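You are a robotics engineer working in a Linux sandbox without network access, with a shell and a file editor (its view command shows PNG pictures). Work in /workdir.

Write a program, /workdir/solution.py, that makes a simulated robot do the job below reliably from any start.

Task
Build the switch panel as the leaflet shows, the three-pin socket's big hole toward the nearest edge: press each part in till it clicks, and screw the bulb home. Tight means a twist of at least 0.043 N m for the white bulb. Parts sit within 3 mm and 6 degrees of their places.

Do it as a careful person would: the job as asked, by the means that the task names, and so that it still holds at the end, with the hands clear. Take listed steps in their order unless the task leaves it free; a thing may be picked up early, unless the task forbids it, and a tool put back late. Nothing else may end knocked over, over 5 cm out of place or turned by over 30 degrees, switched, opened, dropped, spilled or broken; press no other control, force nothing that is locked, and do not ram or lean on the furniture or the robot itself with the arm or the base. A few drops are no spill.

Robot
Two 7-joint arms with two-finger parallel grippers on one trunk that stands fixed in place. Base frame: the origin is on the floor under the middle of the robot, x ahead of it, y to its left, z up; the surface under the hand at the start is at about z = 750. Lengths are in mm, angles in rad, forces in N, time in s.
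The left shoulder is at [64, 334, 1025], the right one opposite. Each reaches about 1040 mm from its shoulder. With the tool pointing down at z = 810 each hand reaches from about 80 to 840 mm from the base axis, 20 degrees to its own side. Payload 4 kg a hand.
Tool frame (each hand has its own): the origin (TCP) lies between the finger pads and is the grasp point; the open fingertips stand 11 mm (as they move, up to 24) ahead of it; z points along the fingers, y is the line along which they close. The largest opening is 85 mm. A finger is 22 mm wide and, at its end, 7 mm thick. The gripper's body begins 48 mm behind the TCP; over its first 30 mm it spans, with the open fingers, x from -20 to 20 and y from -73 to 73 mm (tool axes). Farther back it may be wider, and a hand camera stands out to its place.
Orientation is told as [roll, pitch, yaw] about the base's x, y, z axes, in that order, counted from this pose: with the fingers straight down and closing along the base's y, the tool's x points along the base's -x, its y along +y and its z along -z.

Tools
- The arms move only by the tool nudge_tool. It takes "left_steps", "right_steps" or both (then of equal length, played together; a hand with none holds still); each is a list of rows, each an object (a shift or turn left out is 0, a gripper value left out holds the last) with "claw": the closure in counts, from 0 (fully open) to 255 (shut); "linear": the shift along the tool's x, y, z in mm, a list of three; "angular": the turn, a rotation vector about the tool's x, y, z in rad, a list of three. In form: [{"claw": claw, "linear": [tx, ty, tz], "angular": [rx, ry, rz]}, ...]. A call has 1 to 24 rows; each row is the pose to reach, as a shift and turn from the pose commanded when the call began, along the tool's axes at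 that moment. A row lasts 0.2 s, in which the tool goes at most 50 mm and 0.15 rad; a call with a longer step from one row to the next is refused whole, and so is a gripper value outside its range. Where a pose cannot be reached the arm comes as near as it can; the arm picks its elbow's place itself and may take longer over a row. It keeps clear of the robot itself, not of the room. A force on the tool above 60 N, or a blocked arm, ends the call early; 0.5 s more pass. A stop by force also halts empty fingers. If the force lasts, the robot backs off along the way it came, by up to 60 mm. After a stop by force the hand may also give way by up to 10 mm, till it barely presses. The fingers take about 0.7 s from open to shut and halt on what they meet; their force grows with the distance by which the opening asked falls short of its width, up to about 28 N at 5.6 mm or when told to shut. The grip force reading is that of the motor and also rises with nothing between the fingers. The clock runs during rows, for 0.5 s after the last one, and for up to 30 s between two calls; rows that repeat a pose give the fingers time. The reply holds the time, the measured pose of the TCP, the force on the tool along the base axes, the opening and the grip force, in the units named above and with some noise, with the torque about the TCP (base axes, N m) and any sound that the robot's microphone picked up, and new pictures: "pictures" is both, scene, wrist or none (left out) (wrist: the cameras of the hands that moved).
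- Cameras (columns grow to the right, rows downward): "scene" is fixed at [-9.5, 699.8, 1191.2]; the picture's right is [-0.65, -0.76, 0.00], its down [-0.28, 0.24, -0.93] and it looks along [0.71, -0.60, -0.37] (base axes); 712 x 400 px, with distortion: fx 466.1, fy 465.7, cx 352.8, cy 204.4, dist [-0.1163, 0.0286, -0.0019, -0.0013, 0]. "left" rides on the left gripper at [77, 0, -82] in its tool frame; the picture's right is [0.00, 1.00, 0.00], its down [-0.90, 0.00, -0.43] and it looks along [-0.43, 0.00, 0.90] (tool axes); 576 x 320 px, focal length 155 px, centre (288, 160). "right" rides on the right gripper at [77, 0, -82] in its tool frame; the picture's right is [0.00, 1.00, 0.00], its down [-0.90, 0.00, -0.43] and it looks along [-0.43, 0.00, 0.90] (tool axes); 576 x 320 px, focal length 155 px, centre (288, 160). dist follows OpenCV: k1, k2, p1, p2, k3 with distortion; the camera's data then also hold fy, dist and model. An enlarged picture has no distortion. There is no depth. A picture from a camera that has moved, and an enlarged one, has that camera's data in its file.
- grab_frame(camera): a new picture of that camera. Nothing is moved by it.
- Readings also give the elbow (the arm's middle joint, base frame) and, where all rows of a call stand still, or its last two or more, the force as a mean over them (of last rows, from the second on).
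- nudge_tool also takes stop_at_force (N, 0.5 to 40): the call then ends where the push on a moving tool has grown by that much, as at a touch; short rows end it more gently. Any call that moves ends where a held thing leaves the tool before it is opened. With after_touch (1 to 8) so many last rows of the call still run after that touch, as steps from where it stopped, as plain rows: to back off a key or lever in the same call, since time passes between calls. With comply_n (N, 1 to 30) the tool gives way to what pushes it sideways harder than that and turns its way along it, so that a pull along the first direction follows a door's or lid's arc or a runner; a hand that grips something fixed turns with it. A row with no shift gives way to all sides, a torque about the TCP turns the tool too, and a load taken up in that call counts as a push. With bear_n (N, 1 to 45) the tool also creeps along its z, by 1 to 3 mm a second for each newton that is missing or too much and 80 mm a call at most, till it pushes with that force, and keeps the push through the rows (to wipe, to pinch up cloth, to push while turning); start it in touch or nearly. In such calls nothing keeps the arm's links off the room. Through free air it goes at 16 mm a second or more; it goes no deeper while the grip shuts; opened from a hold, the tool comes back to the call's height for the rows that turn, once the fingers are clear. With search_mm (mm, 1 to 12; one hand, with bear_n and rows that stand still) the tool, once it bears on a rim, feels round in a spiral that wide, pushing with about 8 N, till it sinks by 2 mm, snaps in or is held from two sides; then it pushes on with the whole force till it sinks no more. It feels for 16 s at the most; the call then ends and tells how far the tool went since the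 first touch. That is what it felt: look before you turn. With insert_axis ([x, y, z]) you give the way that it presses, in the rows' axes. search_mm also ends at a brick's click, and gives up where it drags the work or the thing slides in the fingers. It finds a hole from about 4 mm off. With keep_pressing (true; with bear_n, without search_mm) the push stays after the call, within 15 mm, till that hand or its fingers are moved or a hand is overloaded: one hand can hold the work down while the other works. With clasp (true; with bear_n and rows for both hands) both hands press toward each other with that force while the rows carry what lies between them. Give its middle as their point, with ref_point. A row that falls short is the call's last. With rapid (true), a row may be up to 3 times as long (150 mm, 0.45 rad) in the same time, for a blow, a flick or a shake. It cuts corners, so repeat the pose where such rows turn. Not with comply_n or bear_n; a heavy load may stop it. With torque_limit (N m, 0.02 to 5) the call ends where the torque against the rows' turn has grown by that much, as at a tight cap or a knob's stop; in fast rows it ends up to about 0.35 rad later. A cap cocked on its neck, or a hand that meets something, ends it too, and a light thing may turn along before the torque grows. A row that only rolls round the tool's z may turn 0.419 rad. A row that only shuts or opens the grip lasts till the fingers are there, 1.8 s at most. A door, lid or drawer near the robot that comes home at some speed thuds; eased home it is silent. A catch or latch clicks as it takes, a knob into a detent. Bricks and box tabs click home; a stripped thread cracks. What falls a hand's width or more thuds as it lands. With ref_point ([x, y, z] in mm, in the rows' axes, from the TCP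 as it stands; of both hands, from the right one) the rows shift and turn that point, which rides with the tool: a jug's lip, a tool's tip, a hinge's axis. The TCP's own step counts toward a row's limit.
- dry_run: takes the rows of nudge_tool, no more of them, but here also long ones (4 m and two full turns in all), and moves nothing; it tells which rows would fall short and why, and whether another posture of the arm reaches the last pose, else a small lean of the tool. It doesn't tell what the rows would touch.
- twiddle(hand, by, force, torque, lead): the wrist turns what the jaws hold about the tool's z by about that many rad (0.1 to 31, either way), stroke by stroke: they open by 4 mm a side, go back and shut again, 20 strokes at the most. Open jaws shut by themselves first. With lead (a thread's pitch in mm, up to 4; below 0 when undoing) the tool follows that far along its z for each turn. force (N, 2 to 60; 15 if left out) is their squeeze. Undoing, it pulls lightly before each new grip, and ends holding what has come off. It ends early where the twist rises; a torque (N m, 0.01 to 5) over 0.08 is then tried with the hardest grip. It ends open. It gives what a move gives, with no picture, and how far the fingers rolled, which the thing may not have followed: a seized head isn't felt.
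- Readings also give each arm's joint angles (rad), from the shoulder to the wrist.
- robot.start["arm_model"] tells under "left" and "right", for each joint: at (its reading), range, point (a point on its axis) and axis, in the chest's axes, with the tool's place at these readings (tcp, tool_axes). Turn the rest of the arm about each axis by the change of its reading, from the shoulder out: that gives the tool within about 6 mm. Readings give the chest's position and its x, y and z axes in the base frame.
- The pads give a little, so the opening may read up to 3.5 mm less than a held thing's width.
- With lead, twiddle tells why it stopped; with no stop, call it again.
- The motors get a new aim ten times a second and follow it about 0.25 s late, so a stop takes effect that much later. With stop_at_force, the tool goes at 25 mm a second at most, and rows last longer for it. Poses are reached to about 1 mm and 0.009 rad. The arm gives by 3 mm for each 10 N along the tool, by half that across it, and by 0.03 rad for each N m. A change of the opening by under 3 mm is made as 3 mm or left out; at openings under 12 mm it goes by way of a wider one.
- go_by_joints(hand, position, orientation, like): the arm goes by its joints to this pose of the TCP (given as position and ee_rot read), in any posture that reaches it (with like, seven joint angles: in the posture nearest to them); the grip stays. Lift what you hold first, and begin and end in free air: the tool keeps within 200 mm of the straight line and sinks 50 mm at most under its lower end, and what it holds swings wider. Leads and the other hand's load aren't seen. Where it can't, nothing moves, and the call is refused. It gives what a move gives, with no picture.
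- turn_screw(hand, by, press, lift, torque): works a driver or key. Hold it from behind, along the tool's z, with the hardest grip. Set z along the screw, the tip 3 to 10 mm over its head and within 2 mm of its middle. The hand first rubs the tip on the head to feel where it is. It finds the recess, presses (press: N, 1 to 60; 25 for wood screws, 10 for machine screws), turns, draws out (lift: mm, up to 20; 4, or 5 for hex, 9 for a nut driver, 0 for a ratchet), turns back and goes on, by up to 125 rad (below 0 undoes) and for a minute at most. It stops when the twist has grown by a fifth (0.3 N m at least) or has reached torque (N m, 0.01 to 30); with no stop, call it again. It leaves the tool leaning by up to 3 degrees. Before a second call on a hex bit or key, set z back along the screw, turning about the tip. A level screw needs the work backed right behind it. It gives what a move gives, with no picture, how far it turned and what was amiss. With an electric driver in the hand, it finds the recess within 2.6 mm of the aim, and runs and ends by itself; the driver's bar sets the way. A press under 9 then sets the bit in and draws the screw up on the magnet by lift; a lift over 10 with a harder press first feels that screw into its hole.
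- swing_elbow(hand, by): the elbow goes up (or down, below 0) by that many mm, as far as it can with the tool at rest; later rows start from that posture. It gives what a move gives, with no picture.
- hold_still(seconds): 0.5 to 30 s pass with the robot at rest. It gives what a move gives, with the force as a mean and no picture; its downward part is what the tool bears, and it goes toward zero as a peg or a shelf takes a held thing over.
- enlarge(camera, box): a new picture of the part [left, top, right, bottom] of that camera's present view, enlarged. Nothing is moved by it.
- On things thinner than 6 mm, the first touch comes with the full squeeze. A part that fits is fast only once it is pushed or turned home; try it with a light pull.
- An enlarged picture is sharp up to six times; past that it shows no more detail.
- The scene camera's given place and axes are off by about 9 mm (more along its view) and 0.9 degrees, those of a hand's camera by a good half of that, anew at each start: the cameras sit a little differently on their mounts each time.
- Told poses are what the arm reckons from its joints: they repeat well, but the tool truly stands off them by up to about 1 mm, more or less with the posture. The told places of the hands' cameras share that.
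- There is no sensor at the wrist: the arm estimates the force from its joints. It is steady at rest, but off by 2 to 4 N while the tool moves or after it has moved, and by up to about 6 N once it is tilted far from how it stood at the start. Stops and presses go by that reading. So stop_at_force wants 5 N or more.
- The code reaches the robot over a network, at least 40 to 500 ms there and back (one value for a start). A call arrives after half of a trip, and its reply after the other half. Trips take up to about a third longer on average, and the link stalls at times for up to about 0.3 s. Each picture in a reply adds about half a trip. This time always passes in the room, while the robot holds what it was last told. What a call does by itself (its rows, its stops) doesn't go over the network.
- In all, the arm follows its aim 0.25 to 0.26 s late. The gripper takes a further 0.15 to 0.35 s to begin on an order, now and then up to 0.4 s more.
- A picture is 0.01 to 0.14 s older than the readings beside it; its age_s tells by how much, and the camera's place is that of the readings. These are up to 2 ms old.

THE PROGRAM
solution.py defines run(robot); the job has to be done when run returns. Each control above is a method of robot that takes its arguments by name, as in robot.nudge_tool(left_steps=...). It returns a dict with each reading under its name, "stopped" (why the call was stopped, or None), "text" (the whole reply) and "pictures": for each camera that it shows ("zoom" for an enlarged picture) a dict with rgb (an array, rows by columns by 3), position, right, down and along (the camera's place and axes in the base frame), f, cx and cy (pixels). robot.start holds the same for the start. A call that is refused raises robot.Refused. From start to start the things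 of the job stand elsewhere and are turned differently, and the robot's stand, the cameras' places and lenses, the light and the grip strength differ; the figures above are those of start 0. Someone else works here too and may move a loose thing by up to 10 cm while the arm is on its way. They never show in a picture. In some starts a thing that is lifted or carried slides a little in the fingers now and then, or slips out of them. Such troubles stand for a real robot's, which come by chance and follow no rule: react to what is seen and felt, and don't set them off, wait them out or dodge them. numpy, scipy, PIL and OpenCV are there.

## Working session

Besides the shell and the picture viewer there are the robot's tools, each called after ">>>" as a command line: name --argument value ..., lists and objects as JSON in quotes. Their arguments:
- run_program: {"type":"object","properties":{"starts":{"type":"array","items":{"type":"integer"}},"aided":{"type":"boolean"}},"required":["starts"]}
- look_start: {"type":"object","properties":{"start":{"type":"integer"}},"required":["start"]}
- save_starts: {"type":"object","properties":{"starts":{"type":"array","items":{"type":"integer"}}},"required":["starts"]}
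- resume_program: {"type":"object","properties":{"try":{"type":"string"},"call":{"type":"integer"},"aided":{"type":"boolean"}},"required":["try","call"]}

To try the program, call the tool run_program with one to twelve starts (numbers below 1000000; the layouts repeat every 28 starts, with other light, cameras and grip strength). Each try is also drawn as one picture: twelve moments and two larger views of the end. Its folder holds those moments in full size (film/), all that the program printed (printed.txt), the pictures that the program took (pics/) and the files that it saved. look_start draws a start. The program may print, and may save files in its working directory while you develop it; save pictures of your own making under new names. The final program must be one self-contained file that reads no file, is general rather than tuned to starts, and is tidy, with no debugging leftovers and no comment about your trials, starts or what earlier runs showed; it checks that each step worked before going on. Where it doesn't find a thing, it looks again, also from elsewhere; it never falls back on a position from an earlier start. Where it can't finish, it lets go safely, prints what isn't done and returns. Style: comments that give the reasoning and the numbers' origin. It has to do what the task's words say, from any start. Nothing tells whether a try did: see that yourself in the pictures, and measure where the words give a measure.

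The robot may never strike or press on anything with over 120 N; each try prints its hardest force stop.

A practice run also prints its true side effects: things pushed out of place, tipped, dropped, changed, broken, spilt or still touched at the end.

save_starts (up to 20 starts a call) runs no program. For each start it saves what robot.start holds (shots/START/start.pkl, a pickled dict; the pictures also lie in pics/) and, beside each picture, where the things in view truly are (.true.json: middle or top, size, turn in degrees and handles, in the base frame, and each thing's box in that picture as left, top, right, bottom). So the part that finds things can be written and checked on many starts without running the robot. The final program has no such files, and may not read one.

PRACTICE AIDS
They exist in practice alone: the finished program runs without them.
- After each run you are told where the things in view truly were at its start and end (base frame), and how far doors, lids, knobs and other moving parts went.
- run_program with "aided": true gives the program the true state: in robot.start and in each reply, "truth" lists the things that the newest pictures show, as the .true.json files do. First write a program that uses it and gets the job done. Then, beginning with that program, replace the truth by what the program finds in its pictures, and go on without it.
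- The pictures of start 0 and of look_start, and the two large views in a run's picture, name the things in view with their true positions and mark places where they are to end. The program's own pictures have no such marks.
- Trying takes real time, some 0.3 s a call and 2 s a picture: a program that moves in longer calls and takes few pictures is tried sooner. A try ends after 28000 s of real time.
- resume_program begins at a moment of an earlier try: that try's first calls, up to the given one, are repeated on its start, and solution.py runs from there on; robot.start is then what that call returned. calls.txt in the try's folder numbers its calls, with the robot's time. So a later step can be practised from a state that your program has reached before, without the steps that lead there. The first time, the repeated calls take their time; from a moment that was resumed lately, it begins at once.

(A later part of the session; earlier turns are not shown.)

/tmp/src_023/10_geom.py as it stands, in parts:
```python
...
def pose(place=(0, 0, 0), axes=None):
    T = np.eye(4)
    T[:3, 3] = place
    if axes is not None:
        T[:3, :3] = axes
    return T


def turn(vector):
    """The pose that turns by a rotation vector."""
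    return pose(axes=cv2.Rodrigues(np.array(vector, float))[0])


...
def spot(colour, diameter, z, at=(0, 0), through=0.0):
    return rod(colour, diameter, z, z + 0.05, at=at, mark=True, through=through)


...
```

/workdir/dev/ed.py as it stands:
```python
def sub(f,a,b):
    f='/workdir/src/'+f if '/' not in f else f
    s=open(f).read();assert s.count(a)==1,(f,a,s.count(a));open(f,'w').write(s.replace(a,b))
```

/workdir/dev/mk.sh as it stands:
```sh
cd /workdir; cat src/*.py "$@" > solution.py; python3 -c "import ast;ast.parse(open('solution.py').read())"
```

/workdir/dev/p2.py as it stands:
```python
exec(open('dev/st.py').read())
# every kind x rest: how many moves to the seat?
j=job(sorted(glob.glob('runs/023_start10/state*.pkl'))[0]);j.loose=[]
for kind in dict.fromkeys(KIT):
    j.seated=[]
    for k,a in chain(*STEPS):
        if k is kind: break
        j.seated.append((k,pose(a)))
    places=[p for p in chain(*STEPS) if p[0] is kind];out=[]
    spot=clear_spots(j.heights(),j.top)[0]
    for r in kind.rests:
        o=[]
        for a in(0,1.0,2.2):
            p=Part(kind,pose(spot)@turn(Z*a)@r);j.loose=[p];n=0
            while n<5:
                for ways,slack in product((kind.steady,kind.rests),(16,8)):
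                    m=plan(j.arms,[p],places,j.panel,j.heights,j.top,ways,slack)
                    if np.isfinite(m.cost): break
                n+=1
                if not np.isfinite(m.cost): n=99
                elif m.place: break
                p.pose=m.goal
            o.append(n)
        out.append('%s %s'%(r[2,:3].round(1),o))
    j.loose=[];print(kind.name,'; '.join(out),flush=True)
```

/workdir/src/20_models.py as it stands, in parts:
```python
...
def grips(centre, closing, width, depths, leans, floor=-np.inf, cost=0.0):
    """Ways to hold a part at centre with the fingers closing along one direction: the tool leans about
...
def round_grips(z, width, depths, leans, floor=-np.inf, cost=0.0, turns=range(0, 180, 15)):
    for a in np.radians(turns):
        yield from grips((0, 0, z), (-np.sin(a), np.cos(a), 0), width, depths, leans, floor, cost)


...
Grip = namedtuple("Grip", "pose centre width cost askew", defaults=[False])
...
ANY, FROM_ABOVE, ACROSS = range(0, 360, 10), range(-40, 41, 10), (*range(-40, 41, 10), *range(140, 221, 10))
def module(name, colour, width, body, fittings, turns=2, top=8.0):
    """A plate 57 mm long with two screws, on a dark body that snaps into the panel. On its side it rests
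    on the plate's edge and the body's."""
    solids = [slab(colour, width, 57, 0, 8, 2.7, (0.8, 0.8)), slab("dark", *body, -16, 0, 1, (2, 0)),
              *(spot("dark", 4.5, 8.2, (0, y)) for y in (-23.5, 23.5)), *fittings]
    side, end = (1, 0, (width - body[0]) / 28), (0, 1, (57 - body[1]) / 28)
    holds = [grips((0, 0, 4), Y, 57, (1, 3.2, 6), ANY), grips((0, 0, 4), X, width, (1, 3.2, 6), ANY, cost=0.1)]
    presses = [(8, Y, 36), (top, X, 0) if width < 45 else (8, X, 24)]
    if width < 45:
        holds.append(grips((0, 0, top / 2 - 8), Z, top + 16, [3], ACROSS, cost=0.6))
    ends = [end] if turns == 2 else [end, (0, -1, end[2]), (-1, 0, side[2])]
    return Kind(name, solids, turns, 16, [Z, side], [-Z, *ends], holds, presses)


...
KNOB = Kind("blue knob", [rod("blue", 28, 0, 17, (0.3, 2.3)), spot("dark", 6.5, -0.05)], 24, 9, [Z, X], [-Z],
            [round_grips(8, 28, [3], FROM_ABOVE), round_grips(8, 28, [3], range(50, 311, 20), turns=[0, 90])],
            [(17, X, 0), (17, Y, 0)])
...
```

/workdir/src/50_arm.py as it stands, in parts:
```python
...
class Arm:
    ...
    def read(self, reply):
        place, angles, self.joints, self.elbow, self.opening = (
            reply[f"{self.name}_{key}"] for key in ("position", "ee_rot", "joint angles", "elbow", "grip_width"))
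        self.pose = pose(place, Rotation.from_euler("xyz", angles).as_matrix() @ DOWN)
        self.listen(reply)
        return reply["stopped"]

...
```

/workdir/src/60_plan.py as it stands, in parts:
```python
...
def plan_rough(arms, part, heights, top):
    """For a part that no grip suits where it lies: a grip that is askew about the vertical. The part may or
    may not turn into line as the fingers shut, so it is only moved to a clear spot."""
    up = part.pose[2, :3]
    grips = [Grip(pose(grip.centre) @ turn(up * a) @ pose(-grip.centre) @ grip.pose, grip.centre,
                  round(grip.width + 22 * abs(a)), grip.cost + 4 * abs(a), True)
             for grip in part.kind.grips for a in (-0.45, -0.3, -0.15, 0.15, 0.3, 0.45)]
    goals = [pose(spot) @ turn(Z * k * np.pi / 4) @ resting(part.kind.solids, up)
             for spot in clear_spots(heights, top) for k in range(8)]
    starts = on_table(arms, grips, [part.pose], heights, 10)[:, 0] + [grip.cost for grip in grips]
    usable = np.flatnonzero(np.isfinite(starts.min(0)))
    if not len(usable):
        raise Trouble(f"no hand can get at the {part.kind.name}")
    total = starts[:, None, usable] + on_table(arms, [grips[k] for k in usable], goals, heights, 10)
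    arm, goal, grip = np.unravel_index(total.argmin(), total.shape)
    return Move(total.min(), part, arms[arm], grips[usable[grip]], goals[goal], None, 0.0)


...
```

```bash
cd /workdir && python3 - <<'E'
exec(open('dev/ed.py').read())
sub('20_models.py','''    holds = [grips((0, 0, 4), Y, 57, (1, 3.2, 6), ANY), grips((0, 0, 4), X, width, (1, 3.2, 6), ANY, cost=0.1)]
''','''    holds = [grips((0, 0, 4), Y, 57, (1, 3.2, 6), ANY), grips((0, 0, 4), X, width, (1, 3.2, 6), ANY, cost=0.1),
             grips((0, 0, -9), Y, body[1], [0], range(130, 231, 10), cost=0.8)]   # by its body, if it lies on its face
''')
sub('20_models.py','round_grips(8, 28, [3], range(50, 311, 20), turns=[0, 90])','round_grips(8, 28, (0, 3), range(50, 311, 10), turns=[0, 90])')
sub('60_plan.py','''    grips = [Grip(pose(grip.centre) @ turn(up * a) @ pose(-grip.centre) @ grip.pose, grip.centre,
                  round(grip.width + 22 * abs(a)), grip.cost + 4 * abs(a), True)
             for grip in part.kind.grips for a in (-0.45, -0.3, -0.15, 0.15, 0.3, 0.45)]''','''    grips = [Grip(pose(grip.centre + higher * up) @ turn(up * a) @ pose(-grip.centre) @ grip.pose, grip.centre,
                  round(grip.width + 22 * abs(a)), grip.cost + 4 * abs(a) + 0.5 * higher, True)
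             for grip in part.kind.grips for a in np.linspace(-0.45, 0.45, 7) for higher in (0, 2.5)]''')
sub('60_plan.py','''a grip that is askew about the vertical. The part may or
    may not turn into line as the fingers shut, so it is only moved to a clear spot."""''','''a grip that is askew about the vertical, or shallower. The
    part may or may not turn into line as the fingers shut, so it is only moved to a clear spot."""''')
E
export OMP_NUM_THREADS=1 OPENBLAS_NUM_THREADS=1; (python3 dev/p1.py 23 4 12 17 18 20 21 25 > /tmp/p1a.txt 2>&1 &) ; time python3 dev/p2.py | sed 's/\[[-0-9. ]*\] //g'; cat /tmp/p1a.txt
```

```text
fuse [1, 1, 1]; [2, 2, 1]; [3, 3, 2]; [2, 2, 2]
three-pin socket [1, 1, 1]; [2, 1, 1]; [2, 2, 2]; [2, 2, 2]; [2, 2, 2]; [2, 1, 2]
batten holder [1, 1, 1]; [4, 3, 3]; [2, 2, 2]; [1, 1, 1]
fan regulator [1, 1, 1]; [2, 1, 1]; [3, 3, 2]; [1, 1, 1]
white switch [1, 1, 1]; [2, 1, 1]; [3, 3, 2]; [1, 1, 1]
two-pin socket [1, 1, 1]; [2, 1, 1]; [3, 3, 2]; [1, 1, 1]
red indicator [1, 1, 1]; [2, 1, 1]; [3, 3, 2]; [1, 1, 1]
blue knob [1, 1, 1]; [2, 2, 1]; [3, 3, 2]
green plug [2, 2, 1]; [1, 1, 1]; [3, 3, 2]
black plug [1, 1, 1]; [2, 2, 2]; [3, 3, 2]; [2, 2, 1]; [2, 1, 2]; [2, 2, 99]; [2, 2, 2]
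bulb [1, 1, 1]
23 8s *rough green plug 3.5 26
4 6s *rough three-pin socket 1.7 24
12 9s *rough red indicator 2.5 26
17 10s *rough fuse 1.3 28
18 11s NONE fuse *rough white switch 3.5 NONE white switch NONE white switch 27
20 11s *rough three-pin socket 1.3 28
21 9s *rough green plug 2.0 26
25 12s *rough green plug 1.1 30
real	1m55.750s
user	1m39.950s
sys	0m13.502s
```

```bash
cd /workdir && sh dev/mk.sh dev/dbg.py
```

```text
(no output)
```

>>> run_program --starts '[13,14,16,17,18,19,20,21,22,23,24,25]' --aided true

```text
start 13: the program did not end by itself; ended at 71 s after 46 calls; force stops 0; side effects: none; picture: runs/025_start13/film.png
truly, at the start (base frame, mm): switch panel box middle [605.0, -23.0, 777.0], turned -92.0 degrees; white switch middle [378.0, 113.0, 762.0], turned 64.0 degrees; white switch middle [683.0, 379.0, 762.0], turned 50.0 degrees; white switch middle [428.0, -3.0, 762.0], turned -137.0 degrees; white switch middle [864.0, 292.0, 762.0], turned 178.0 degrees; white switch middle [415.0, 193.0, 762.0], turned 180.0 degrees; white switch middle [575.0, 338.0, 762.0], turned 163.0 degrees; porcelain fuse middle [434.0, 324.0, 762.0], turned -140.0 degrees; porcelain fuse middle [600.0, 231.0, 762.0], turned -95.0 degrees; porcelain fuse middle [792.0, 418.0, 762.0], turned -103.0 degrees; red indicator middle [578.0, -299.0, 762.0], turned 42.0 degrees; two-pin socket middle [434.0, -305.0, 762.0], turned -127.0 degrees; three-pin socket middle [550.0, -390.0, 762.0], turned -98.0 degrees; fan regulator middle [800.0, -354.0, 767.0], turned 100.0 degrees; batten holder middle [392.0, -377.0, 772.0], turned -177.0 degrees; blue knob middle [742.0, -117.0, 758.0], turned 44.0 degrees
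truly, at the end (base frame, mm): switch panel box middle [605.0, -23.0, 777.0], turned -92.0 degrees; white switch middle [378.0, 113.0, 762.0], turned 64.0 degrees; white switch middle [683.0, 379.0, 762.0], turned 50.0 degrees; white switch middle [428.0, -3.0, 762.0], turned -137.0 degrees; white switch middle [864.0, 292.0, 762.0], turned 178.0 degrees; white switch middle [415.0, 193.0, 762.0], turned 180.0 degrees; white switch middle [575.0, 338.0, 762.0], turned 163.0 degrees; porcelain fuse middle [434.0, 324.0, 762.0], turned -140.0 degrees; porcelain fuse middle [600.0, 231.0, 762.0], turned -95.0 degrees; porcelain fuse middle [792.0, 418.0, 762.0], turned -103.0 degrees; red indicator middle [578.0, -299.0, 762.0], turned 42.0 degrees; two-pin socket middle [434.0, -305.0, 762.0], turned -127.0 degrees; three-pin socket middle [550.0, -390.0, 762.0], turned -98.0 degrees; fan regulator middle [800.0, -354.0, 767.0], turned 100.0 degrees; batten holder middle [392.0, -377.0, 772.0], turned -177.0 degrees; blue knob middle [742.0, -117.0, 758.0], turned 44.0 degrees
  SURVEY #46 18 missing [] low [('white switch', [378.0, 111.0, 762.0], 0.55), ('black plug', [576.0, -451.0, 763.0], 0.49), ('two-pin socket', [435.0, -305.0, 766.0], 0.48)]

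start 14: the program crashed; ended at 1950 s after 940 calls; force stops 0; side effects: none; picture: runs/025_start14/film.png
truly, at the start (base frame, mm): switch panel box middle [648.0, 60.0, 777.0], turned -90.0 degrees; white switch middle [468.0, 143.0, 762.0], turned 98.0 degrees; white switch middle [387.0, 156.0, 762.0], turned -42.0 degrees; white switch middle [503.0, 249.0, 762.0], turned -14.0 degrees; white switch middle [751.0, 310.0, 762.0], turned -79.0 degrees; white switch middle [514.0, 470.0, 762.0], turned 91.0 degrees; white switch middle [772.0, 507.0, 762.0], turned 137.0 degrees; porcelain fuse middle [774.0, 222.0, 762.0], turned 180.0 degrees; porcelain fuse middle [641.0, 444.0, 762.0], turned 24.0 degrees; porcelain fuse middle [578.0, 358.0, 762.0], turned -50.0 degrees; red indicator middle [540.0, -222.0, 762.0], turned 87.0 degrees; two-pin socket middle [491.0, -68.0, 762.0], turned -44.0 degrees; three-pin socket middle [452.0, -275.0, 762.0], turned -123.0 degrees; fan regulator middle [385.0, -173.0, 767.0], turned -20.0 degrees; batten holder middle [560.0, -310.0, 772.0], turned 29.0 degrees; blue knob middle [778.0, 26.0, 758.0], turned 113.0 degrees
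truly, at the end (base frame, mm): switch panel box middle [648.0, 60.0, 777.0], turned -90.0 degrees; white switch middle [602.0, 205.0, 791.0], turned 90.0 degrees; white switch middle [602.0, 85.0, 791.0], turned 90.0 degrees; white switch middle [602.0, 125.0, 791.0], turned -90.0 degrees; white switch middle [602.0, 45.0, 791.0], turned 90.0 degrees; white switch middle [602.0, 5.0, 791.0], turned 90.0 degrees; white switch middle [602.0, 165.0, 791.0], turned -90.0 degrees; porcelain fuse middle [690.0, 164.0, 811.0], turned 90.0 degrees; porcelain fuse middle [690.0, 122.0, 811.0], turned 90.0 degrees; porcelain fuse middle [690.0, 206.0, 811.0], turned 90.0 degrees; red indicator middle [602.0, -35.0, 790.0], turned -90.0 degrees; two-pin socket middle [602.0, -80.0, 788.0], turned -90.0 degrees; three-pin socket middle [690.0, 70.0, 788.0], turned -90.0 degrees; fan regulator middle [690.0, 8.0, 794.0], turned 90.0 degrees; batten holder middle [690.0, -66.0, 802.0], turned -90.0 degrees; blue knob middle [690.0, 8.0, 809.0], turned 142.0 degrees
_panel q 0.97 [647.   59.8 792. ] [ 0.   0.2 -0.  -0.  -0.   0. ] E [-1.  -0.2  0.5] 0
    fit192 see_seated q 0.06 [689.2 -66.1 811.5] [ 0.   0.  -1.2 -0.2  1.  -0. ] 
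Looking again: the bulb isn't in its place
    fit193 refit q 0.94 [647.3  59.6 792. ] [ 0.3 -0.1  0.   0.  -0.  -0. ] E [-0.7 -0.4  0.5] 0
  SURVEY #785 1 missing [] low [('bulb', [687.0, -69.0, 813.0], 0.71)]
  NEW []
    fit194 see_panel q 0.96 [647.3  59.7 791.9] [ 0.   0.1 -0.1 -0.  -0.   0. ] E [-0.7 -0.3  0.4] 0
    fit195 see_seated q 0.05 [689.4 -66.3 812.2] [ 0.   0.  -0.5 -0.3  0.4  0. ] 
Looking again: the bulb isn't in its place
    fit196 refit q 0.93 [647.2  59.7 792. ] [-0.1  0.1  0.   0.  -0.   0. ] E [-0.8 -0.3  0.5] 0
  SURVEY #834 1 missing [] low [('bulb', [686.0, -69.0, 813.0], 0.71)]
  NEW []
    fit197 see_panel q 0.96 [647.1  60.  792.1] [-0.1  0.3  0.1 -0.  -0.   0. ] E [-0.9  0.   0.6] 0
    fit198 see_seated q 0.07 [689.2 -66.  811.4] [ 0.  -0.  -1.3  0.2  0.9 -0. ] 
Looking again: the bulb isn't in its place
    fit199 refit q 0.92 [647.1  59.7 792. ] [-0.1  0.   0.   0.  -0.  -0. ] E [-0.9 -0.3  0.5] 0
  SURVEY #884 1 missing [] low [('bulb', [686.0, -69.0, 813.0], 0.71)]
  NEW []
    fit200 see_panel q 0.94 [647.2  59.8 791.9] [ 0.1  0.1 -0.1 -0.  -0.   0.1] E [-0.8 -0.2  0.5] 0
    fit201 see_seated q 0.06 [689.3 -66.1 811.8] [ 0.   0.  -0.9 -0.1  0.8  0. ] 
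Looking again: the bulb isn't in its place
    fit202 refit q 0.95 [647.2  59.5 792. ] [ 0.1 -0.2 -0.   0.  -0.   0. ] E [-0.8 -0.5  0.5] 0
  SURVEY #933 1 missing [] low [('bulb', [686.0, -69.0, 813.0], 0.71)]
  NEW []
    fit203 see_panel q 0.96 [647.1  60.  791.9] [-0.1  0.5 -0.1 -0.  -0.   0. ] E [-0.9 -0.   0.4] 0
    fit204 see_seated q 0.07 [689.2 -66.  811.3] [ 0.   0.  -1.4 -0.1  1.  -0. ] 
Looking again: the bulb isn't in its place
Traceback (most recent call last):
  File "solution.py", line 1830, in run
    _run(robot);print('real %.0f'%(time.time()-t0));print('.'*int(globals().get('PAD_OUT',0)))
    ~~~~^^^^^^^
  File "solution.py", line 1704, in run
    arm.park(job.heights())
    ~~~~~~~~^^^^^^^^^^^^^^^
  File "solution.py", line 1164, in park
    self.travel(self.stations[0], heights(), 0)
                                  ~~~~~~~^^
TypeError: 'Heights' object is not callable

start 16: the program did not end by itself; ended at 66 s after 46 calls; force stops 0; side effects: none; picture: runs/025_start16/film.png
truly, at the start (base frame, mm): switch panel box middle [505.0, 76.0, 777.0], turned -172.0 degrees; white switch middle [572.0, 237.0, 762.0], turned -120.0 degrees; white switch middle [538.0, 464.0, 762.0], turned -107.0 degrees; white switch middle [304.0, 316.0, 762.0], turned -146.0 degrees; white switch middle [739.0, 156.0, 762.0], turned -155.0 degrees; white switch middle [758.0, 430.0, 762.0], turned -121.0 degrees; white switch middle [794.0, 278.0, 762.0], turned -111.0 degrees; porcelain fuse middle [383.0, 236.0, 762.0], turned 102.0 degrees; porcelain fuse middle [668.0, 264.0, 762.0], turned 84.0 degrees; porcelain fuse middle [609.0, 387.0, 762.0], turned -149.0 degrees; red indicator middle [609.0, -172.0, 762.0], turned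 85.0 degrees; two-pin socket middle [332.0, -263.0, 762.0], turned 91.0 degrees; three-pin socket middle [530.0, -127.0, 762.0], turned 21.0 degrees; fan regulator middle [415.0, -116.0, 767.0], turned -166.0 degrees; batten holder middle [603.0, -414.0, 772.0], turned 12.0 degrees; blue knob middle [687.0, -91.0, 758.0], turned -51.0 degrees
truly, at the end (base frame, mm): switch panel box middle [505.0, 76.0, 777.0], turned -172.0 degrees; white switch middle [572.0, 237.0, 762.0], turned -120.0 degrees; white switch middle [538.0, 464.0, 762.0], turned -107.0 degrees; white switch middle [304.0, 316.0, 762.0], turned -146.0 degrees; white switch middle [739.0, 156.0, 762.0], turned -155.0 degrees; white switch middle [758.0, 430.0, 762.0], turned -121.0 degrees; white switch middle [794.0, 278.0, 762.0], turned -111.0 degrees; porcelain fuse middle [383.0, 236.0, 762.0], turned 102.0 degrees; porcelain fuse middle [668.0, 264.0, 762.0], turned 84.0 degrees; porcelain fuse middle [609.0, 387.0, 762.0], turned -149.0 degrees; red indicator middle [609.0, -172.0, 762.0], turned 85.0 degrees; two-pin socket middle [332.0, -263.0, 762.0], turned 91.0 degrees; three-pin socket middle [530.0, -127.0, 762.0], turned 21.0 degrees; fan regulator middle [415.0, -116.0, 767.0], turned -166.0 degrees; batten holder middle [603.0, -414.0, 772.0], turned 12.0 degrees; blue knob middle [687.0, -91.0, 758.0], turned -51.0 degrees

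start 17: the program crashed; ended at 1797 s after 699 calls; force stops 0; side effects: none; picture: runs/025_start17/film.png
truly, at the start (base frame, mm): switch panel box middle [598.0, -40.0, 777.0], turned -90.0 degrees; white switch middle [435.0, 125.0, 762.0], turned -57.0 degrees; white switch middle [723.0, 211.0, 762.0], turned 171.0 degrees; white switch middle [735.0, 310.0, 762.0], turned -132.0 degrees; white switch middle [554.0, 306.0, 762.0], turned 48.0 degrees; white switch middle [584.0, 219.0, 762.0], turned -127.0 degrees; white switch middle [476.0, 266.0, 762.0], turned 10.0 degrees; porcelain fuse middle [729.0, 95.0, 762.0], turned 22.0 degrees; porcelain fuse middle [835.0, 232.0, 762.0], turned 13.0 degrees; porcelain fuse middle [359.0, 245.0, 762.0], turned -1.0 degrees; red indicator middle [357.0, -93.0, 762.0], turned 19.0 degrees; two-pin socket middle [781.0, -424.0, 762.0], turned -37.0 degrees; three-pin socket middle [431.0, -294.0, 762.0], turned -46.0 degrees; fan regulator middle [560.0, -263.0, 767.0], turned -84.0 degrees; batten holder middle [612.0, -353.0, 772.0], turned -15.0 degrees; blue knob middle [569.0, -459.0, 758.0], turned -157.0 degrees
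truly, at the end (base frame, mm): switch panel box middle [597.0, -40.0, 777.0], turned -90.0 degrees; white switch middle [552.0, 25.0, 791.0], turned -90.0 degrees; white switch middle [552.0, -15.0, 791.0], turned -90.0 degrees; white switch middle [552.0, 65.0, 791.0], turned 90.0 degrees; white switch middle [552.0, -55.0, 791.0], turned 90.0 degrees; white switch middle [552.0, 105.0, 791.0], turned 90.0 degrees; white switch middle [552.0, -95.0, 791.0], turned 91.0 degrees; porcelain fuse middle [639.0, 106.0, 811.0], turned 90.0 degrees; porcelain fuse middle [639.0, 64.0, 811.0], turned 90.0 degrees; porcelain fuse middle [639.0, 23.0, 811.0], turned -90.0 degrees; red indicator middle [552.0, -135.0, 791.0], turned 90.0 degrees; two-pin socket middle [552.0, -180.0, 788.0], turned -90.0 degrees; three-pin socket middle [639.0, -30.0, 788.0], turned -90.0 degrees; fan regulator middle [639.0, -92.0, 794.0], turned -90.0 degrees; batten holder middle [639.0, -166.0, 802.0], turned -91.0 degrees; blue knob middle [639.0, -92.0, 809.0], turned -172.0 degrees
1 see_held q 0.60 [ 410.7 -220.2  786.7] [-0.6  2.5 -0.5  2.1  0.7 -0.2] 
    line #666 6 z 784.0 err [-0.4  0.3  0.5] 0.4 deg F [-0.6  1.9 -0.3] w 43.6
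  t=1651 #668 bulb right [ 409.6 -216.3  762. ] 28v > 49 (126, 42, 20.7) w 45 short 0.0 cost 0.7  slack 16
    fit172 see_part q 0.94 [ 408.2 -215.3  762. ] [-1.4  0.9  0.   0.4  0.   0.9] 
    line #673 9 z 783.8 err [ 0.  -0.2  0.2] 0.3 deg F [ 0.6  1.4 -0.1] w 59.9
    fit173 see_held q 0.83 [ 638.8 -164.5  858.8] [ 0.1  0.6  0.1 -0.4  0.1  0. ] 
    fit174 see_held q 0.83 [ 638.8 -164.9  858.9] [ 0.1  0.3  0.1 -0.8  0.   0. ] 
    fit175 see_panel q 1.00 [597.2 -38.  791.8] [ 0.6  1.2 -0.2  0.  -0.   0. ] E [-0.8  2.   0.4] 0
    line #680  z 887.3 err [ 0.5 -0.2  0.9] 0.3 deg F [-0.2  1.2 -0.6] w 43.6
    line #681 14 z 875.2 err [-0.4  0.4 -0.2] 0.3 deg F [-1.1  1.3 -1.4] w 43.6
    line #682 7 z 871.8 err [ 0.4 -0.4  1.7] 0.7 deg F [-1.2  0.7  1.9] w 43.2
    letgo jumped [-0.5  0.1 -1.7]
    fit176 see_panel q 0.98 [596.5 -39.3 791.9] [-0.1 -0.1 -0.1  0.  -0.1  0. ] E [-0.4  0.7  0.5] 0
    fit177 see_seated q 1.00 [ 638.8 -165.2  812.6] [ 0.   0.  -0.1  0.   0.9  0. ] 
    fit178 see_panel q 0.97 [596.6 -39.3 791.9] [-0.  -0.1 -0.1  0.  -0.1  0. ] E [-0.4  0.7  0.4] 0
    line #691  z 870.0 err [-0.6 -0.3  0.4] 0.2 deg F [ 1.   0.9 -1.1] w 65.5
    line #692  z 868.5 err [ 0.4 -0.  -1.1] 0.4 deg F [-0.7  0.5 -2.2] w 65.5
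      #693 twiddle fingers rolled: 12.444 / strokes: 7 / stopped: the twist at the wrist rose to the torque asked for
      #694 twiddle fingers rolled: 0.035 / strokes: 2 / stopped: the twist at the wrist rose to the torque asked for
    fit179 see_panel q 0.98 [596.7 -39.2 792. ] [ 0.   0.   0.   0.  -0.1  0. ] E [-0.3  0.8  0.6] 0
    fit180 see_seated q 0.99 [ 638.9 -165.1  805.7] [ 0.  -0.  -2.2  0.1  0.8  0. ] 
Traceback (most recent call last):
  File "solution.py", line 1830, in run
    _run(robot);print('real %.0f'%(time.time()-t0));print('.'*int(globals().get('PAD_OUT',0)))
    ~~~~^^^^^^^
  File "solution.py", line 1704, in run
    arm.park(job.heights())
    ~~~~~~~~^^^^^^^^^^^^^^^
  File "solution.py", line 1164, in park
    self.travel(self.stations[0], heights(), 0)
                                  ~~~~~~~^^
TypeError: 'Heights' object is not callable

start 18: the program crashed; ended at 1362 s after 601 calls; force stops 1, the hardest at 60 N; side effects: none; picture: runs/025_start18/film.png
truly, at the start (base frame, mm): switch panel box middle [648.0, -40.0, 777.0], turned -90.0 degrees; white switch middle [480.0, 91.0, 762.0], turned -42.0 degrees; white switch middle [744.0, 290.0, 762.0], turned -161.0 degrees; white switch middle [757.0, 396.0, 762.0], turned -15.0 degrees; white switch middle [461.0, 10.0, 762.0], turned -57.0 degrees; white switch middle [627.0, 188.0, 762.0], turned -147.0 degrees; white switch middle [557.0, 278.0, 762.0], turned -147.0 degrees; porcelain fuse middle [764.0, 186.0, 762.0], turned 145.0 degrees; porcelain fuse middle [620.0, 408.0, 762.0], turned -1.0 degrees; porcelain fuse middle [442.0, 201.0, 762.0], turned -142.0 degrees; red indicator middle [558.0, -267.0, 762.0], turned 5.0 degrees; two-pin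 socket middle [392.0, -262.0, 762.0], turned 116.0 degrees; three-pin socket middle [638.0, -328.0, 762.0], turned -108.0 degrees; fan regulator middle [432.0, -85.0, 767.0], turned -1.0 degrees; batten holder middle [384.0, -375.0, 772.0], turned 1.0 degrees; blue knob middle [542.0, -372.0, 758.0], turned -100.0 degrees
truly, at the end (base frame, mm): switch panel box middle [647.0, -38.0, 777.0], turned -89.0 degrees; white switch middle [600.0, 67.0, 791.0], turned 90.0 degrees; white switch middle [601.0, -13.0, 791.0], turned -89.0 degrees; white switch middle [601.0, -53.0, 791.0], turned 91.0 degrees; white switch middle [601.0, 27.0, 791.0], turned -89.0 degrees; white switch middle [602.0, -93.0, 791.0], turned 91.0 degrees; white switch middle [600.0, 107.0, 791.0], turned 90.0 degrees; porcelain fuse middle [688.0, 66.0, 811.0], turned 91.0 degrees; porcelain fuse middle [688.0, 24.0, 811.0], turned 91.0 degrees; porcelain fuse middle [688.0, 108.0, 811.0], turned 90.0 degrees; red indicator middle [602.0, -133.0, 790.0], turned -90.0 degrees; two-pin socket middle [602.0, -178.0, 788.0], turned -89.0 degrees; three-pin socket middle [689.0, -27.0, 788.0], turned -89.0 degrees; fan regulator middle [689.0, -89.0, 794.0], turned 90.0 degrees; batten holder middle [690.0, -163.0, 802.0], turned 180.0 degrees; blue knob middle [689.0, -89.0, 809.0], turned -25.0 degrees
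 
    fit165 see_held q 0.85 [388.   16.4 794.9] [-0.3 -0.5 -0.   0.4  0.4 -0.6] 
    line #570 6 z 782.7 err [0.1 0.  0.4] 0.4 deg F [-0.3 -0.4  0.5] w 43.5
  t=1240 #572 bulb right [389.4  17.7 762. ] 28v > 49 (126, 42, 20.7) w 45 short 0.0 cost 0.7  slack 16
    fit166 see_part q 0.82 [389.5  18.2 761.7] [ 0.2  0.5 -0.3  0.2  0.4  0.3] 
    line #576 9 z 783.4 err [ 0.4 -0.4  0.2] 0.3 deg F [-0.5 -0.8  1.6] w 62.4
    fit167 see_held q 0.89 [ 689.2 -162.8  859.1] [-0.5 -0.2 -0.2  0.2 -0.3 -0. ] 
    fit168 see_held q 0.93 [ 689.2 -162.5  859. ] [-0.6  0.1 -0.4  0.5 -0.3 -0. ] 
    fit169 see_panel q 0.96 [646.  -38.3 792. ] [-0.7 -1.1  0.  -0.   0.  -0.1] E [-1.  -0.3  0.5] -0
    line #583  z 886.9 err [ 0.6  0.5 -0.2] 0.1 deg F [ 0.8 -3.7  0.9] w 43.2
    line #584  z 887.2 err [-0.3  0.1  0.1] 0.1 deg F [ 0.9 -3.9  0.5] w 43.2
    line #585 14 z 876.3 err [-0.3 -0.3  0.2] 0.3 deg F [ 1.3 -3.1  1.5] w 43.2
    line #586 7 z 872.4 err [0.3 0.2 1.6] 0.1 deg F [ 0.9 -3.3  3.9] w 43.2
    letgo jumped [-0.5 -0.2 -1.9]
    fit170 see_panel q 0.97 [645.4 -37.7 791.3] [-1.3 -0.4 -0.7  0.  -0.1 -0. ] E [-1.5  0.3 -0.2] -0
    fit171 see_seated q 0.96 [ 688.6 -163.3  812.5] [ 0.  -0.  -0.2 -0.   1.2 -0. ] 
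    fit172 see_panel q 0.95 [645.4 -37.7 791.3] [-1.3 -0.5 -0.7  0.  -0.1 -0. ] E [-1.5  0.3 -0.1] -0
    line #594  z 869.5 err [ 0.1 -0.3 -0. ] 0.4 deg F [ 0.  -0.1 -0.9] w 65.7
      #595 twiddle fingers rolled: 12.444 / strokes: 7 / stopped: the twist at the wrist rose to the torque asked for
      #596 twiddle fingers rolled: 0.035 / strokes: 2 / stopped: the twist at the wrist rose to the torque asked for
    fit173 see_panel q 0.95 [645.4 -37.6 791.2] [-1.3 -0.4 -0.8  0.  -0.2 -0. ] E [-1.5  0.4 -0.3] -0
    fit174 see_seated q 0.99 [ 688.6 -163.2  805.2] [ 0.   0.  -2.2 -0.1  1.3 -0. ] 
Traceback (most recent call last):
  File "solution.py", line 1830, in run
    _run(robot);print('real %.0f'%(time.time()-t0));print('.'*int(globals().get('PAD_OUT',0)))
    ~~~~^^^^^^^
  File "solution.py", line 1704, in run
    arm.park(job.heights())
    ~~~~~~~~^^^^^^^^^^^^^^^
  File "solution.py", line 1164, in park
    self.travel(self.stations[0], heights(), 0)
                                  ~~~~~~~^^
TypeError: 'Heights' object is not callable

start 19: the program crashed; ended at 1368 s after 616 calls; force stops 0; side effects: none; picture: runs/025_start19/film.png
truly, at the start (base frame, mm): switch panel box middle [484.0, -16.0, 777.0], turned 74.0 degrees; white switch middle [717.0, -44.0, 762.0], turned 40.0 degrees; white switch middle [694.0, 309.0, 762.0], turned -153.0 degrees; white switch middle [659.0, 422.0, 762.0], turned 79.0 degrees; white switch middle [885.0, 284.0, 762.0], turned 142.0 degrees; white switch middle [682.0, 127.0, 762.0], turned -78.0 degrees; white switch middle [517.0, 325.0, 762.0], turned -47.0 degrees; porcelain fuse middle [683.0, 36.0, 762.0], turned -141.0 degrees; porcelain fuse middle [537.0, 223.0, 762.0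], turned 152.0 degrees; porcelain fuse middle [784.0, 150.0, 762.0], turned -147.0 degrees; red indicator middle [821.0, -350.0, 762.0], turned -32.0 degrees; two-pin socket middle [409.0, -379.0, 762.0], turned 13.0 degrees; three-pin socket middle [636.0, -337.0, 762.0], turned 38.0 degrees; fan regulator middle [690.0, -152.0, 767.0], turned -154.0 degrees; batten holder middle [929.0, -410.0, 772.0], turned 23.0 degrees; blue knob middle [521.0, -272.0, 758.0], turned 140.0 degrees
truly, at the end (base frame, mm): switch panel box middle [481.0, -14.0, 777.0], turned 74.0 degrees; white switch middle [508.0, -89.0, 791.0], turned 74.0 degrees; white switch middle [497.0, -128.0, 791.0], turned -106.0 degrees; white switch middle [541.0, 26.0, 791.0], turned 74.0 degrees; white switch middle [486.0, -166.0, 791.0], turned 74.0 degrees; white switch middle [530.0, -12.0, 791.0], turned 74.0 degrees; white switch middle [519.0, -51.0, 791.0], turned 74.0 degrees; porcelain fuse middle [423.0, -62.0, 811.0], turned -106.0 degrees; porcelain fuse middle [412.0, -103.0, 811.0], turned 74.0 degrees; porcelain fuse middle [400.0, -143.0, 811.0], turned 74.0 degrees; red indicator middle [552.0, 65.0, 790.0], turned -106.0 degrees; two-pin socket middle [564.0, 108.0, 788.0], turned 74.0 degrees; three-pin socket middle [438.0, -12.0, 788.0], turned 74.0 degrees; fan regulator middle [455.0, 48.0, 794.0], turned -106.0 degrees; batten holder middle [475.0, 119.0, 802.0], turned 164.0 degrees; blue knob middle [455.0, 48.0, 809.0], turned -146.0 degrees
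7
    fit141 see_held q 0.86 [ 612.6 -255.3  797.3] [-0.5  0.4 -0.4 -0.  -0.  -0.2] 
    fit142 see_held q 0.86 [ 612.6 -255.3  797.2] [-0.4  0.5 -0.5 -0.1 -0.  -0.3] 
    line #585 6 z 784.8 err [-0.  -0.2  1.5] 0.3 deg F [-0.9 -1.3  1.9] w 44.4
  t=1242 #587 bulb right [ 613.7 -255.5  762. ] 28v > 50 (126, 42, 20.7) w 45 short 0.0 cost 0.7  slack 16
    fit143 see_part q 0.96 [ 615.9 -257.   761.7] [ 2.2 -1.5 -0.3  0.3 -0.1  2.4] 
    line #591 9 z 783.1 err [-0.4  0.8 -0.2] 0.3 deg F [ 1.1 -0.8 -1.3] w 61.2
    fit144 see_held q 0.85 [473.9 119.  858.2] [ 0.1  0.1 -0.2 -0.1  0.1 -0. ] 
    fit145 see_held q 0.89 [474.  119.  858.1] [ 0.2  0.  -0.2 -0.2  0.  -0. ] 
    fit146 see_panel q 0.94 [480.4 -13.4 792. ] [-0.3  0.1  0.   0.   0.  -0. ] E [-0.6  0.7  0.5] 0
    line #599  z 885.6 err [ 0.4 -0.  -0.3] 0.3 deg F [-0.2 -1.5 -0.3] w 43.2
    line #600 14 z 875.6 err [ 0.5 -0.2  0.7] 0.3 deg F [ 0.1 -0.9  0.4] w 43.2
    line #601 7 z 871.5 err [0.2 0.1 1.9] 0.2 deg F [-0.6 -2.3  3.5] w 43.2
    letgo jumped [-0.4 -0.1 -2.6]
    fit147 see_panel q 0.99 [481.  -13.5 792.2] [ 0.4  0.   0.2 -0.  -0.  -0.1] E [0.  0.5 0.7] 0
    fit148 see_seated q 0.98 [475.3 119.2 812.6] [ 0.   0.  -0.1 -0.1 -0.1  0. ] 
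    fit149 see_panel q 0.99 [481.  -13.5 792.2] [ 0.3 -0.   0.2 -0.  -0.  -0.1] E [-0.   0.5  0.7] -0
    line #609  z 869.6 err [ 0.1 -0.2  0.1] 0.2 deg F [ 0.1 -0.3 -0.1] w 65.5
      #610 twiddle fingers rolled: 12.095 / strokes: 7 / stopped: the twist at the wrist rose to the torque asked for
      #611 twiddle fingers rolled: 0.035 / strokes: 2 / stopped: the twist at the wrist rose to the torque asked for
    fit150 see_panel q 0.99 [480.9 -13.6 792.1] [ 0.2 -0.1  0.1 -0.  -0.  -0.1] E [-0.1  0.4  0.7] -0
    fit151 see_seated q 0.99 [475.2 119.2 805.4] [-0.   0.  -2.5 -0.1 -0.1 -0. ] 
Traceback (most recent call last):
  File "solution.py", line 1830, in run
    _run(robot);print('real %.0f'%(time.time()-t0));print('.'*int(globals().get('PAD_OUT',0)))
    ~~~~^^^^^^^
  File "solution.py", line 1704, in run
    arm.park(job.heights())
    ~~~~~~~~^^^^^^^^^^^^^^^
  File "solution.py", line 1164, in park
    self.travel(self.stations[0], heights(), 0)
                                  ~~~~~~~^^
TypeError: 'Heights' object is not callable

start 20: the program crashed; ended at 1400 s after 666 calls; force stops 0; side effects: none; picture: runs/025_start20/film.png
truly, at the start (base frame, mm): switch panel box middle [648.0, 10.0, 777.0], turned -90.0 degrees; white switch middle [689.0, 426.0, 762.0], turned -150.0 degrees; white switch middle [413.0, 346.0, 762.0], turned -70.0 degrees; white switch middle [558.0, 323.0, 762.0], turned -16.0 degrees; white switch middle [485.0, 250.0, 762.0], turned 170.0 degrees; white switch middle [751.0, 270.0, 762.0], turned 145.0 degrees; white switch middle [582.0, 239.0, 762.0], turned 77.0 degrees; porcelain fuse middle [389.0, 176.0, 762.0], turned 97.0 degrees; porcelain fuse middle [660.0, 311.0, 762.0], turned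 -168.0 degrees; porcelain fuse middle [488.0, 429.0, 762.0], turned -122.0 degrees; red indicator middle [782.0, -22.0, 762.0], turned -17.0 degrees; two-pin socket middle [444.0, -150.0, 762.0], turned 96.0 degrees; three-pin socket middle [916.0, -278.0, 762.0], turned -35.0 degrees; fan regulator middle [482.0, 45.0, 767.0], turned -105.0 degrees; batten holder middle [595.0, -273.0, 772.0], turned -15.0 degrees; blue knob middle [480.0, -202.0, 758.0], turned -70.0 degrees
truly, at the end (base frame, mm): switch panel box middle [646.0, 10.0, 777.0], turned -90.0 degrees; white switch middle [601.0, -46.0, 791.0], turned -90.0 degrees; white switch middle [599.0, 154.0, 791.0], turned 90.0 degrees; white switch middle [600.0, 34.0, 791.0], turned -90.0 degrees; white switch middle [600.0, -6.0, 791.0], turned 90.0 degrees; white switch middle [600.0, 114.0, 791.0], turned 90.0 degrees; white switch middle [600.0, 74.0, 791.0], turned -90.0 degrees; porcelain fuse middle [687.0, 72.0, 811.0], turned 90.0 degrees; porcelain fuse middle [687.0, 114.0, 811.0], turned 91.0 degrees; porcelain fuse middle [687.0, 156.0, 811.0], turned -89.0 degrees; red indicator middle [601.0, -86.0, 791.0], turned 90.0 degrees; two-pin socket middle [601.0, -131.0, 788.0], turned -90.0 degrees; three-pin socket middle [688.0, 20.0, 788.0], turned -90.0 degrees; fan regulator middle [688.0, -42.0, 794.0], turned -90.0 degrees; batten holder middle [689.0, -116.0, 802.0], turned -90.0 degrees; blue knob middle [688.0, -42.0, 809.0], turned 140.0 degrees
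dge_tool heard: snap
    bear #633 20 ['comply_n'] z 829.5 d [ 0.3  0.2 -4.7] 0.2 deg F [-2.2 -1.9 19.7] w 36.0
  t=1275 #635 bulb right [ 845.7 -220.8  761.5] 38v > 39 (126, 42, 20.7) w 45 short 0.0 cost 0.8  slack 16
    fit133 see_part q 0.97 [ 846.5 -218.8  761.9] [ 0.8  2.   0.4 -0.3  0.2 -0.5] 
    line #639 9 z 782.4 err [-0.3 -1.2 -0.1] 0.2 deg F [-0.2  2.1  1.4] w 60.8
    fit134 see_held q 0.90 [ 690.7 -115.2  859.8] [ 0.2  0.3  0.2 -0.2  0.1  0. ] 
    fit135 see_held q 0.90 [ 690.7 -115.3  859.8] [ 0.2  0.1  0.3 -0.3  0.1  0. ] 
    fit136 see_panel q 0.90 [646.4  10.4 791.9] [-0.4  1.2 -0.1  0.  -0.  -0.2] E [0.4 0.4 0.4] 0
    line #646  z 889.4 err [-0.4  0.4  0.5] 0.0 deg F [ 1.2 -2.5  1.2] w 43.6
    line #647  z 889.1 err [ 1.  -0.4  0.2] 0.0 deg F [ 0.9 -1.9  1. ] w 43.6
    line #648 14 z 877.8 err [-0.2  0.8 -0.1] 0.0 deg F [ 0.2 -3.5  1.4] w 43.2
    line #649 7 z 873.9 err [-0.2 -0.6  1.3] 0.1 deg F [ 2.7 -3.2  3.9] w 43.2
    fit137 see_panel q 0.97 [645.9   9.2 791.9] [-0.9  0.1 -0.1  0.  -0.1 -0.2] E [-0.1 -0.7  0.5] 0
    fit138 see_seated q 1.00 [ 688.6 -116.5  813. ] [ 0.   0.   0.3 -0.2  0.8 -0. ] 
    fit139 see_panel q 0.98 [645.9   9.2 791.9] [-0.8  0.  -0.1  0.  -0.1 -0.2] E [-0.  -0.8  0.4] 0
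    line #658  z 870.5 err [ 0.8 -0.2  0.6] 0.4 deg F [ 0.4 -1.  -1.7] w 65.2
    line #659  z 869.2 err [-0.1 -0.5 -0.7] 0.2 deg F [ 0.  -0.7 -0.8] w 65.2
      #660 twiddle fingers rolled: 12.287 / strokes: 7 / stopped: the twist at the wrist rose to the torque asked for
      #661 twiddle fingers rolled: 0.035 / strokes: 2 / stopped: the twist at the wrist rose to the torque asked for
    fit140 see_panel q 0.96 [645.8   9.2 792. ] [-1.   0.   0.   0.  -0.1 -0.2] E [-0.2 -0.8  0.5] 0
    fit141 see_seated q 1.00 [ 688.5 -116.6  806. ] [ 0.   0.  -1.8 -0.2  0.8 -0. ] 
Traceback (most recent call last):
  File "solution.py", line 1830, in run
    _run(robot);print('real %.0f'%(time.time()-t0));print('.'*int(globals().get('PAD_OUT',0)))
    ~~~~^^^^^^^
  File "solution.py", line 1704, in run
    arm.park(job.heights())
    ~~~~~~~~^^^^^^^^^^^^^^^
  File "solution.py", line 1164, in park
    self.travel(self.stations[0], heights(), 0)
                                  ~~~~~~~^^
TypeError: 'Heights' object is not callable

start 21: the program crashed; ended at 1191 s after 576 calls; force stops 0; side effects: none; picture: runs/025_start21/film.png
truly, at the start (base frame, mm): switch panel box middle [598.0, 10.0, 777.0], turned -90.0 degrees; white switch middle [416.0, -52.0, 762.0], turned -34.0 degrees; white switch middle [735.0, 104.0, 762.0], turned -30.0 degrees; white switch middle [604.0, 332.0, 762.0], turned -112.0 degrees; white switch middle [703.0, 386.0, 762.0], turned 65.0 degrees; white switch middle [550.0, 251.0, 762.0], turned -30.0 degrees; white switch middle [641.0, 257.0, 762.0], turned 32.0 degrees; porcelain fuse middle [717.0, 251.0, 762.0], turned -178.0 degrees; porcelain fuse middle [404.0, 161.0, 762.0], turned -124.0 degrees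; porcelain fuse middle [319.0, 256.0, 762.0], turned -81.0 degrees; red indicator middle [732.0, -113.0, 762.0], turned 19.0 degrees; two-pin socket middle [561.0, -378.0, 762.0], turned 99.0 degrees; three-pin socket middle [863.0, -261.0, 762.0], turned 146.0 degrees; fan regulator middle [482.0, -379.0, 767.0], turned -105.0 degrees; batten holder middle [316.0, -241.0, 772.0], turned 42.0 degrees; blue knob middle [518.0, -293.0, 758.0], turned -10.0 degrees
truly, at the end (base frame, mm): switch panel box middle [598.0, 10.0, 777.0], turned -90.0 degrees; white switch middle [552.0, 75.0, 791.0], turned -90.0 degrees; white switch middle [552.0, 35.0, 791.0], turned -90.0 degrees; white switch middle [552.0, -5.0, 791.0], turned 90.0 degrees; white switch middle [552.0, 155.0, 791.0], turned 90.0 degrees; white switch middle [552.0, 115.0, 791.0], turned 90.0 degrees; white switch middle [552.0, -45.0, 791.0], turned 90.0 degrees; porcelain fuse middle [640.0, 72.0, 811.0], turned 90.0 degrees; porcelain fuse middle [640.0, 114.0, 811.0], turned 90.0 degrees; porcelain fuse middle [640.0, 156.0, 811.0], turned 90.0 degrees; red indicator middle [552.0, -85.0, 790.0], turned -90.0 degrees; two-pin socket middle [552.0, -130.0, 788.0], turned -90.0 degrees; three-pin socket middle [640.0, 20.0, 788.0], turned -90.0 degrees; fan regulator middle [640.0, -42.0, 794.0], turned -90.0 degrees; batten holder middle [640.0, -116.0, 802.0], turned -91.0 degrees; blue knob middle [640.0, -42.0, 809.0], turned -71.0 degrees
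ars again, or is held from two sides; the commanded pose is now the measured one
    bear #545 10 ['search_mm'] z 829.5 d [-1.6 -1.7 -5.4] 3.4 deg F [ 0.3  0.8 -0.2] w 38.0
    bear #546 20 ['comply_n'] z 828.0 d [ 0.5  0.8 -1.5] 0.7 deg F [-2.4  0.  19.1] w 38.0
  t=1072 #548 bulb right [ 558.9 -268.8  761.8] 28v > 50 (126, 42, 20.7) w 45 short 0.0 cost 0.7  slack 16
    fit149 see_part q 0.86 [ 558.5 -267.8  761.8] [-0.4  1.   0.  -0.   0.   0.4] 
    line #552 9 z 784.1 err [ 0.4 -0.2  0.6] 0.2 deg F [-2.3 -3.4  0.2] w 60.8
    fit150 see_held q 0.84 [ 641.9 -115.3  857.8] [ 0.2  0.3 -1.  -0.2  0.2  0. ] 
    fit151 see_held q 0.85 [ 641.9 -115.4  857.3] [ 0.2  0.2 -1.5 -0.4  0.2  0. ] 
    fit152 see_panel q 1.00 [599.4  10.6 791.8] [ 0.3 -0.2 -0.2  0.  -0.  -0.2] E [1.4 0.6 0.3] -0
    line #559  z 887.5 err [-0.  -0.2  0.3] 0.2 deg F [-0.1  1.1 -0.3] w 43.5
    line #560 14 z 875.8 err [ 0.4  0.4 -0.4] 0.2 deg F [-0.7  1.2  1.7] w 43.5
    line #561 7 z 873.6 err [-0.7  0.1  2.7] 0.1 deg F [-3.3  0.3  7.3] w 43.2
    fit153 see_panel q 0.95 [598.7  10.6 791.3] [-0.5 -0.2 -0.7  0.  -0.1 -0.1] E [ 0.7  0.6 -0.2] -0
    fit154 see_seated q 0.96 [ 640.5 -115.5  812.9] [ 0.   0.  -0.6 -0.4  0.9  0. ] 
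    fit155 see_panel q 0.97 [598.6  10.6 791.3] [-0.5 -0.2 -0.7  0.  -0.1 -0.1] E [ 0.6  0.6 -0.2] -0
    line #569  z 869.4 err [ 0.1  0.  -0.4] 0.1 deg F [ 0.3 -2.9 -1.4] w 65.5
      #570 twiddle fingers rolled: 12.444 / strokes: 7 / stopped: the twist at the wrist rose to the torque asked for
      #571 twiddle fingers rolled: 0.035 / strokes: 2 / stopped: the twist at the wrist rose to the torque asked for
    fit156 see_panel q 0.97 [598.7  10.6 791.3] [-0.4 -0.1 -0.7  0.  -0.1 -0.1] E [ 0.7  0.6 -0.2] -0
    fit157 see_seated q 1.00 [ 640.6 -115.4  805.9] [ 0.   0.  -2.2 -0.3  0.9 -0. ] 
Traceback (most recent call last):
  File "solution.py", line 1830, in run
    _run(robot);print('real %.0f'%(time.time()-t0));print('.'*int(globals().get('PAD_OUT',0)))
    ~~~~^^^^^^^
  File "solution.py", line 1704, in run
    arm.park(job.heights())
    ~~~~~~~~^^^^^^^^^^^^^^^
  File "solution.py", line 1164, in park
    self.travel(self.stations[0], heights(), 0)
                                  ~~~~~~~^^
TypeError: 'Heights' object is not callable

start 22: the program crashed; ended at 1225 s after 502 calls; force stops 0; side effects: none; picture: runs/025_start22/film.png
truly, at the start (base frame, mm): switch panel box middle [566.0, 91.0, 777.0], turned -90.0 degrees; white switch middle [744.0, 376.0, 762.0], turned -31.0 degrees; white switch middle [407.0, 379.0, 762.0], turned -125.0 degrees; white switch middle [503.0, 467.0, 762.0], turned -28.0 degrees; white switch middle [709.0, 106.0, 762.0], turned 100.0 degrees; white switch middle [383.0, 31.0, 762.0], turned -124.0 degrees; white switch middle [640.0, 472.0, 762.0], turned -114.0 degrees; porcelain fuse middle [665.0, 388.0, 762.0], turned 50.0 degrees; porcelain fuse middle [829.0, 372.0, 762.0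], turned -132.0 degrees; porcelain fuse middle [296.0, 204.0, 762.0], turned 28.0 degrees; red indicator middle [421.0, -195.0, 762.0], turned -70.0 degrees; two-pin socket middle [368.0, -278.0, 762.0], turned -154.0 degrees; three-pin socket middle [538.0, -351.0, 762.0], turned 91.0 degrees; fan regulator middle [615.0, -233.0, 767.0], turned 163.0 degrees; batten holder middle [661.0, -376.0, 772.0], turned -17.0 degrees; blue knob middle [317.0, -197.0, 758.0], turned -95.0 degrees
truly, at the end (base frame, mm): switch panel box middle [563.0, 90.0, 777.0], turned -90.0 degrees; white switch middle [517.0, 74.0, 791.0], turned 90.0 degrees; white switch middle [518.0, 34.0, 791.0], turned 90.0 degrees; white switch middle [516.0, 234.0, 791.0], turned 90.0 degrees; white switch middle [517.0, 194.0, 791.0], turned -90.0 degrees; white switch middle [517.0, 154.0, 791.0], turned -90.0 degrees; white switch middle [517.0, 114.0, 791.0], turned -89.0 degrees; porcelain fuse middle [604.0, 236.0, 811.0], turned -90.0 degrees; porcelain fuse middle [604.0, 152.0, 811.0], turned -89.0 degrees; porcelain fuse middle [604.0, 194.0, 811.0], turned -90.0 degrees; red indicator middle [518.0, -6.0, 790.0], turned -90.0 degrees; two-pin socket middle [518.0, -51.0, 788.0], turned 90.0 degrees; three-pin socket middle [605.0, 100.0, 788.0], turned -90.0 degrees; fan regulator middle [605.0, 38.0, 794.0], turned 91.0 degrees; batten holder middle [606.0, -36.0, 802.0], turned 0.0 degrees; blue knob middle [605.0, 38.0, 809.0], turned -140.0 degrees
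33.3 d [ 0.7  1.1 -4.4] 1.6 deg F [-1.1  0.1  0.1] w 38.1
      #469 nudge_tool heard: snap
    bear #469 20 ['comply_n'] z 828.9 d [-0.3 -0.5 -4.4] 0.9 deg F [-3.2 -0.9 18.4] w 38.1
  t=1090 #471 bulb right [ 552.7 -144.5  761.5] 28v > 49 (126, 42, 20.7) w 45 short 0.0 cost 0.9  slack 16
    fit121 see_part q 0.93 [ 553.1 -144.6  761.2] [ 0.4 -0.1 -0.2 -0.1  0.1  0. ] 
    line #476 9 z 783.1 err [-0.4  0.1  0.3] 0.2 deg F [0.9 2.  2. ] w 60.8
    fit122 see_held q 0.79 [607.8 -36.3 858.5] [-0.2 -0.8 -0.8  0.6 -0.1  0. ] 
    fit123 see_held q 0.80 [607.8 -35.9 858.3] [-0.2 -0.3 -1.   1.1 -0.1 -0. ] 
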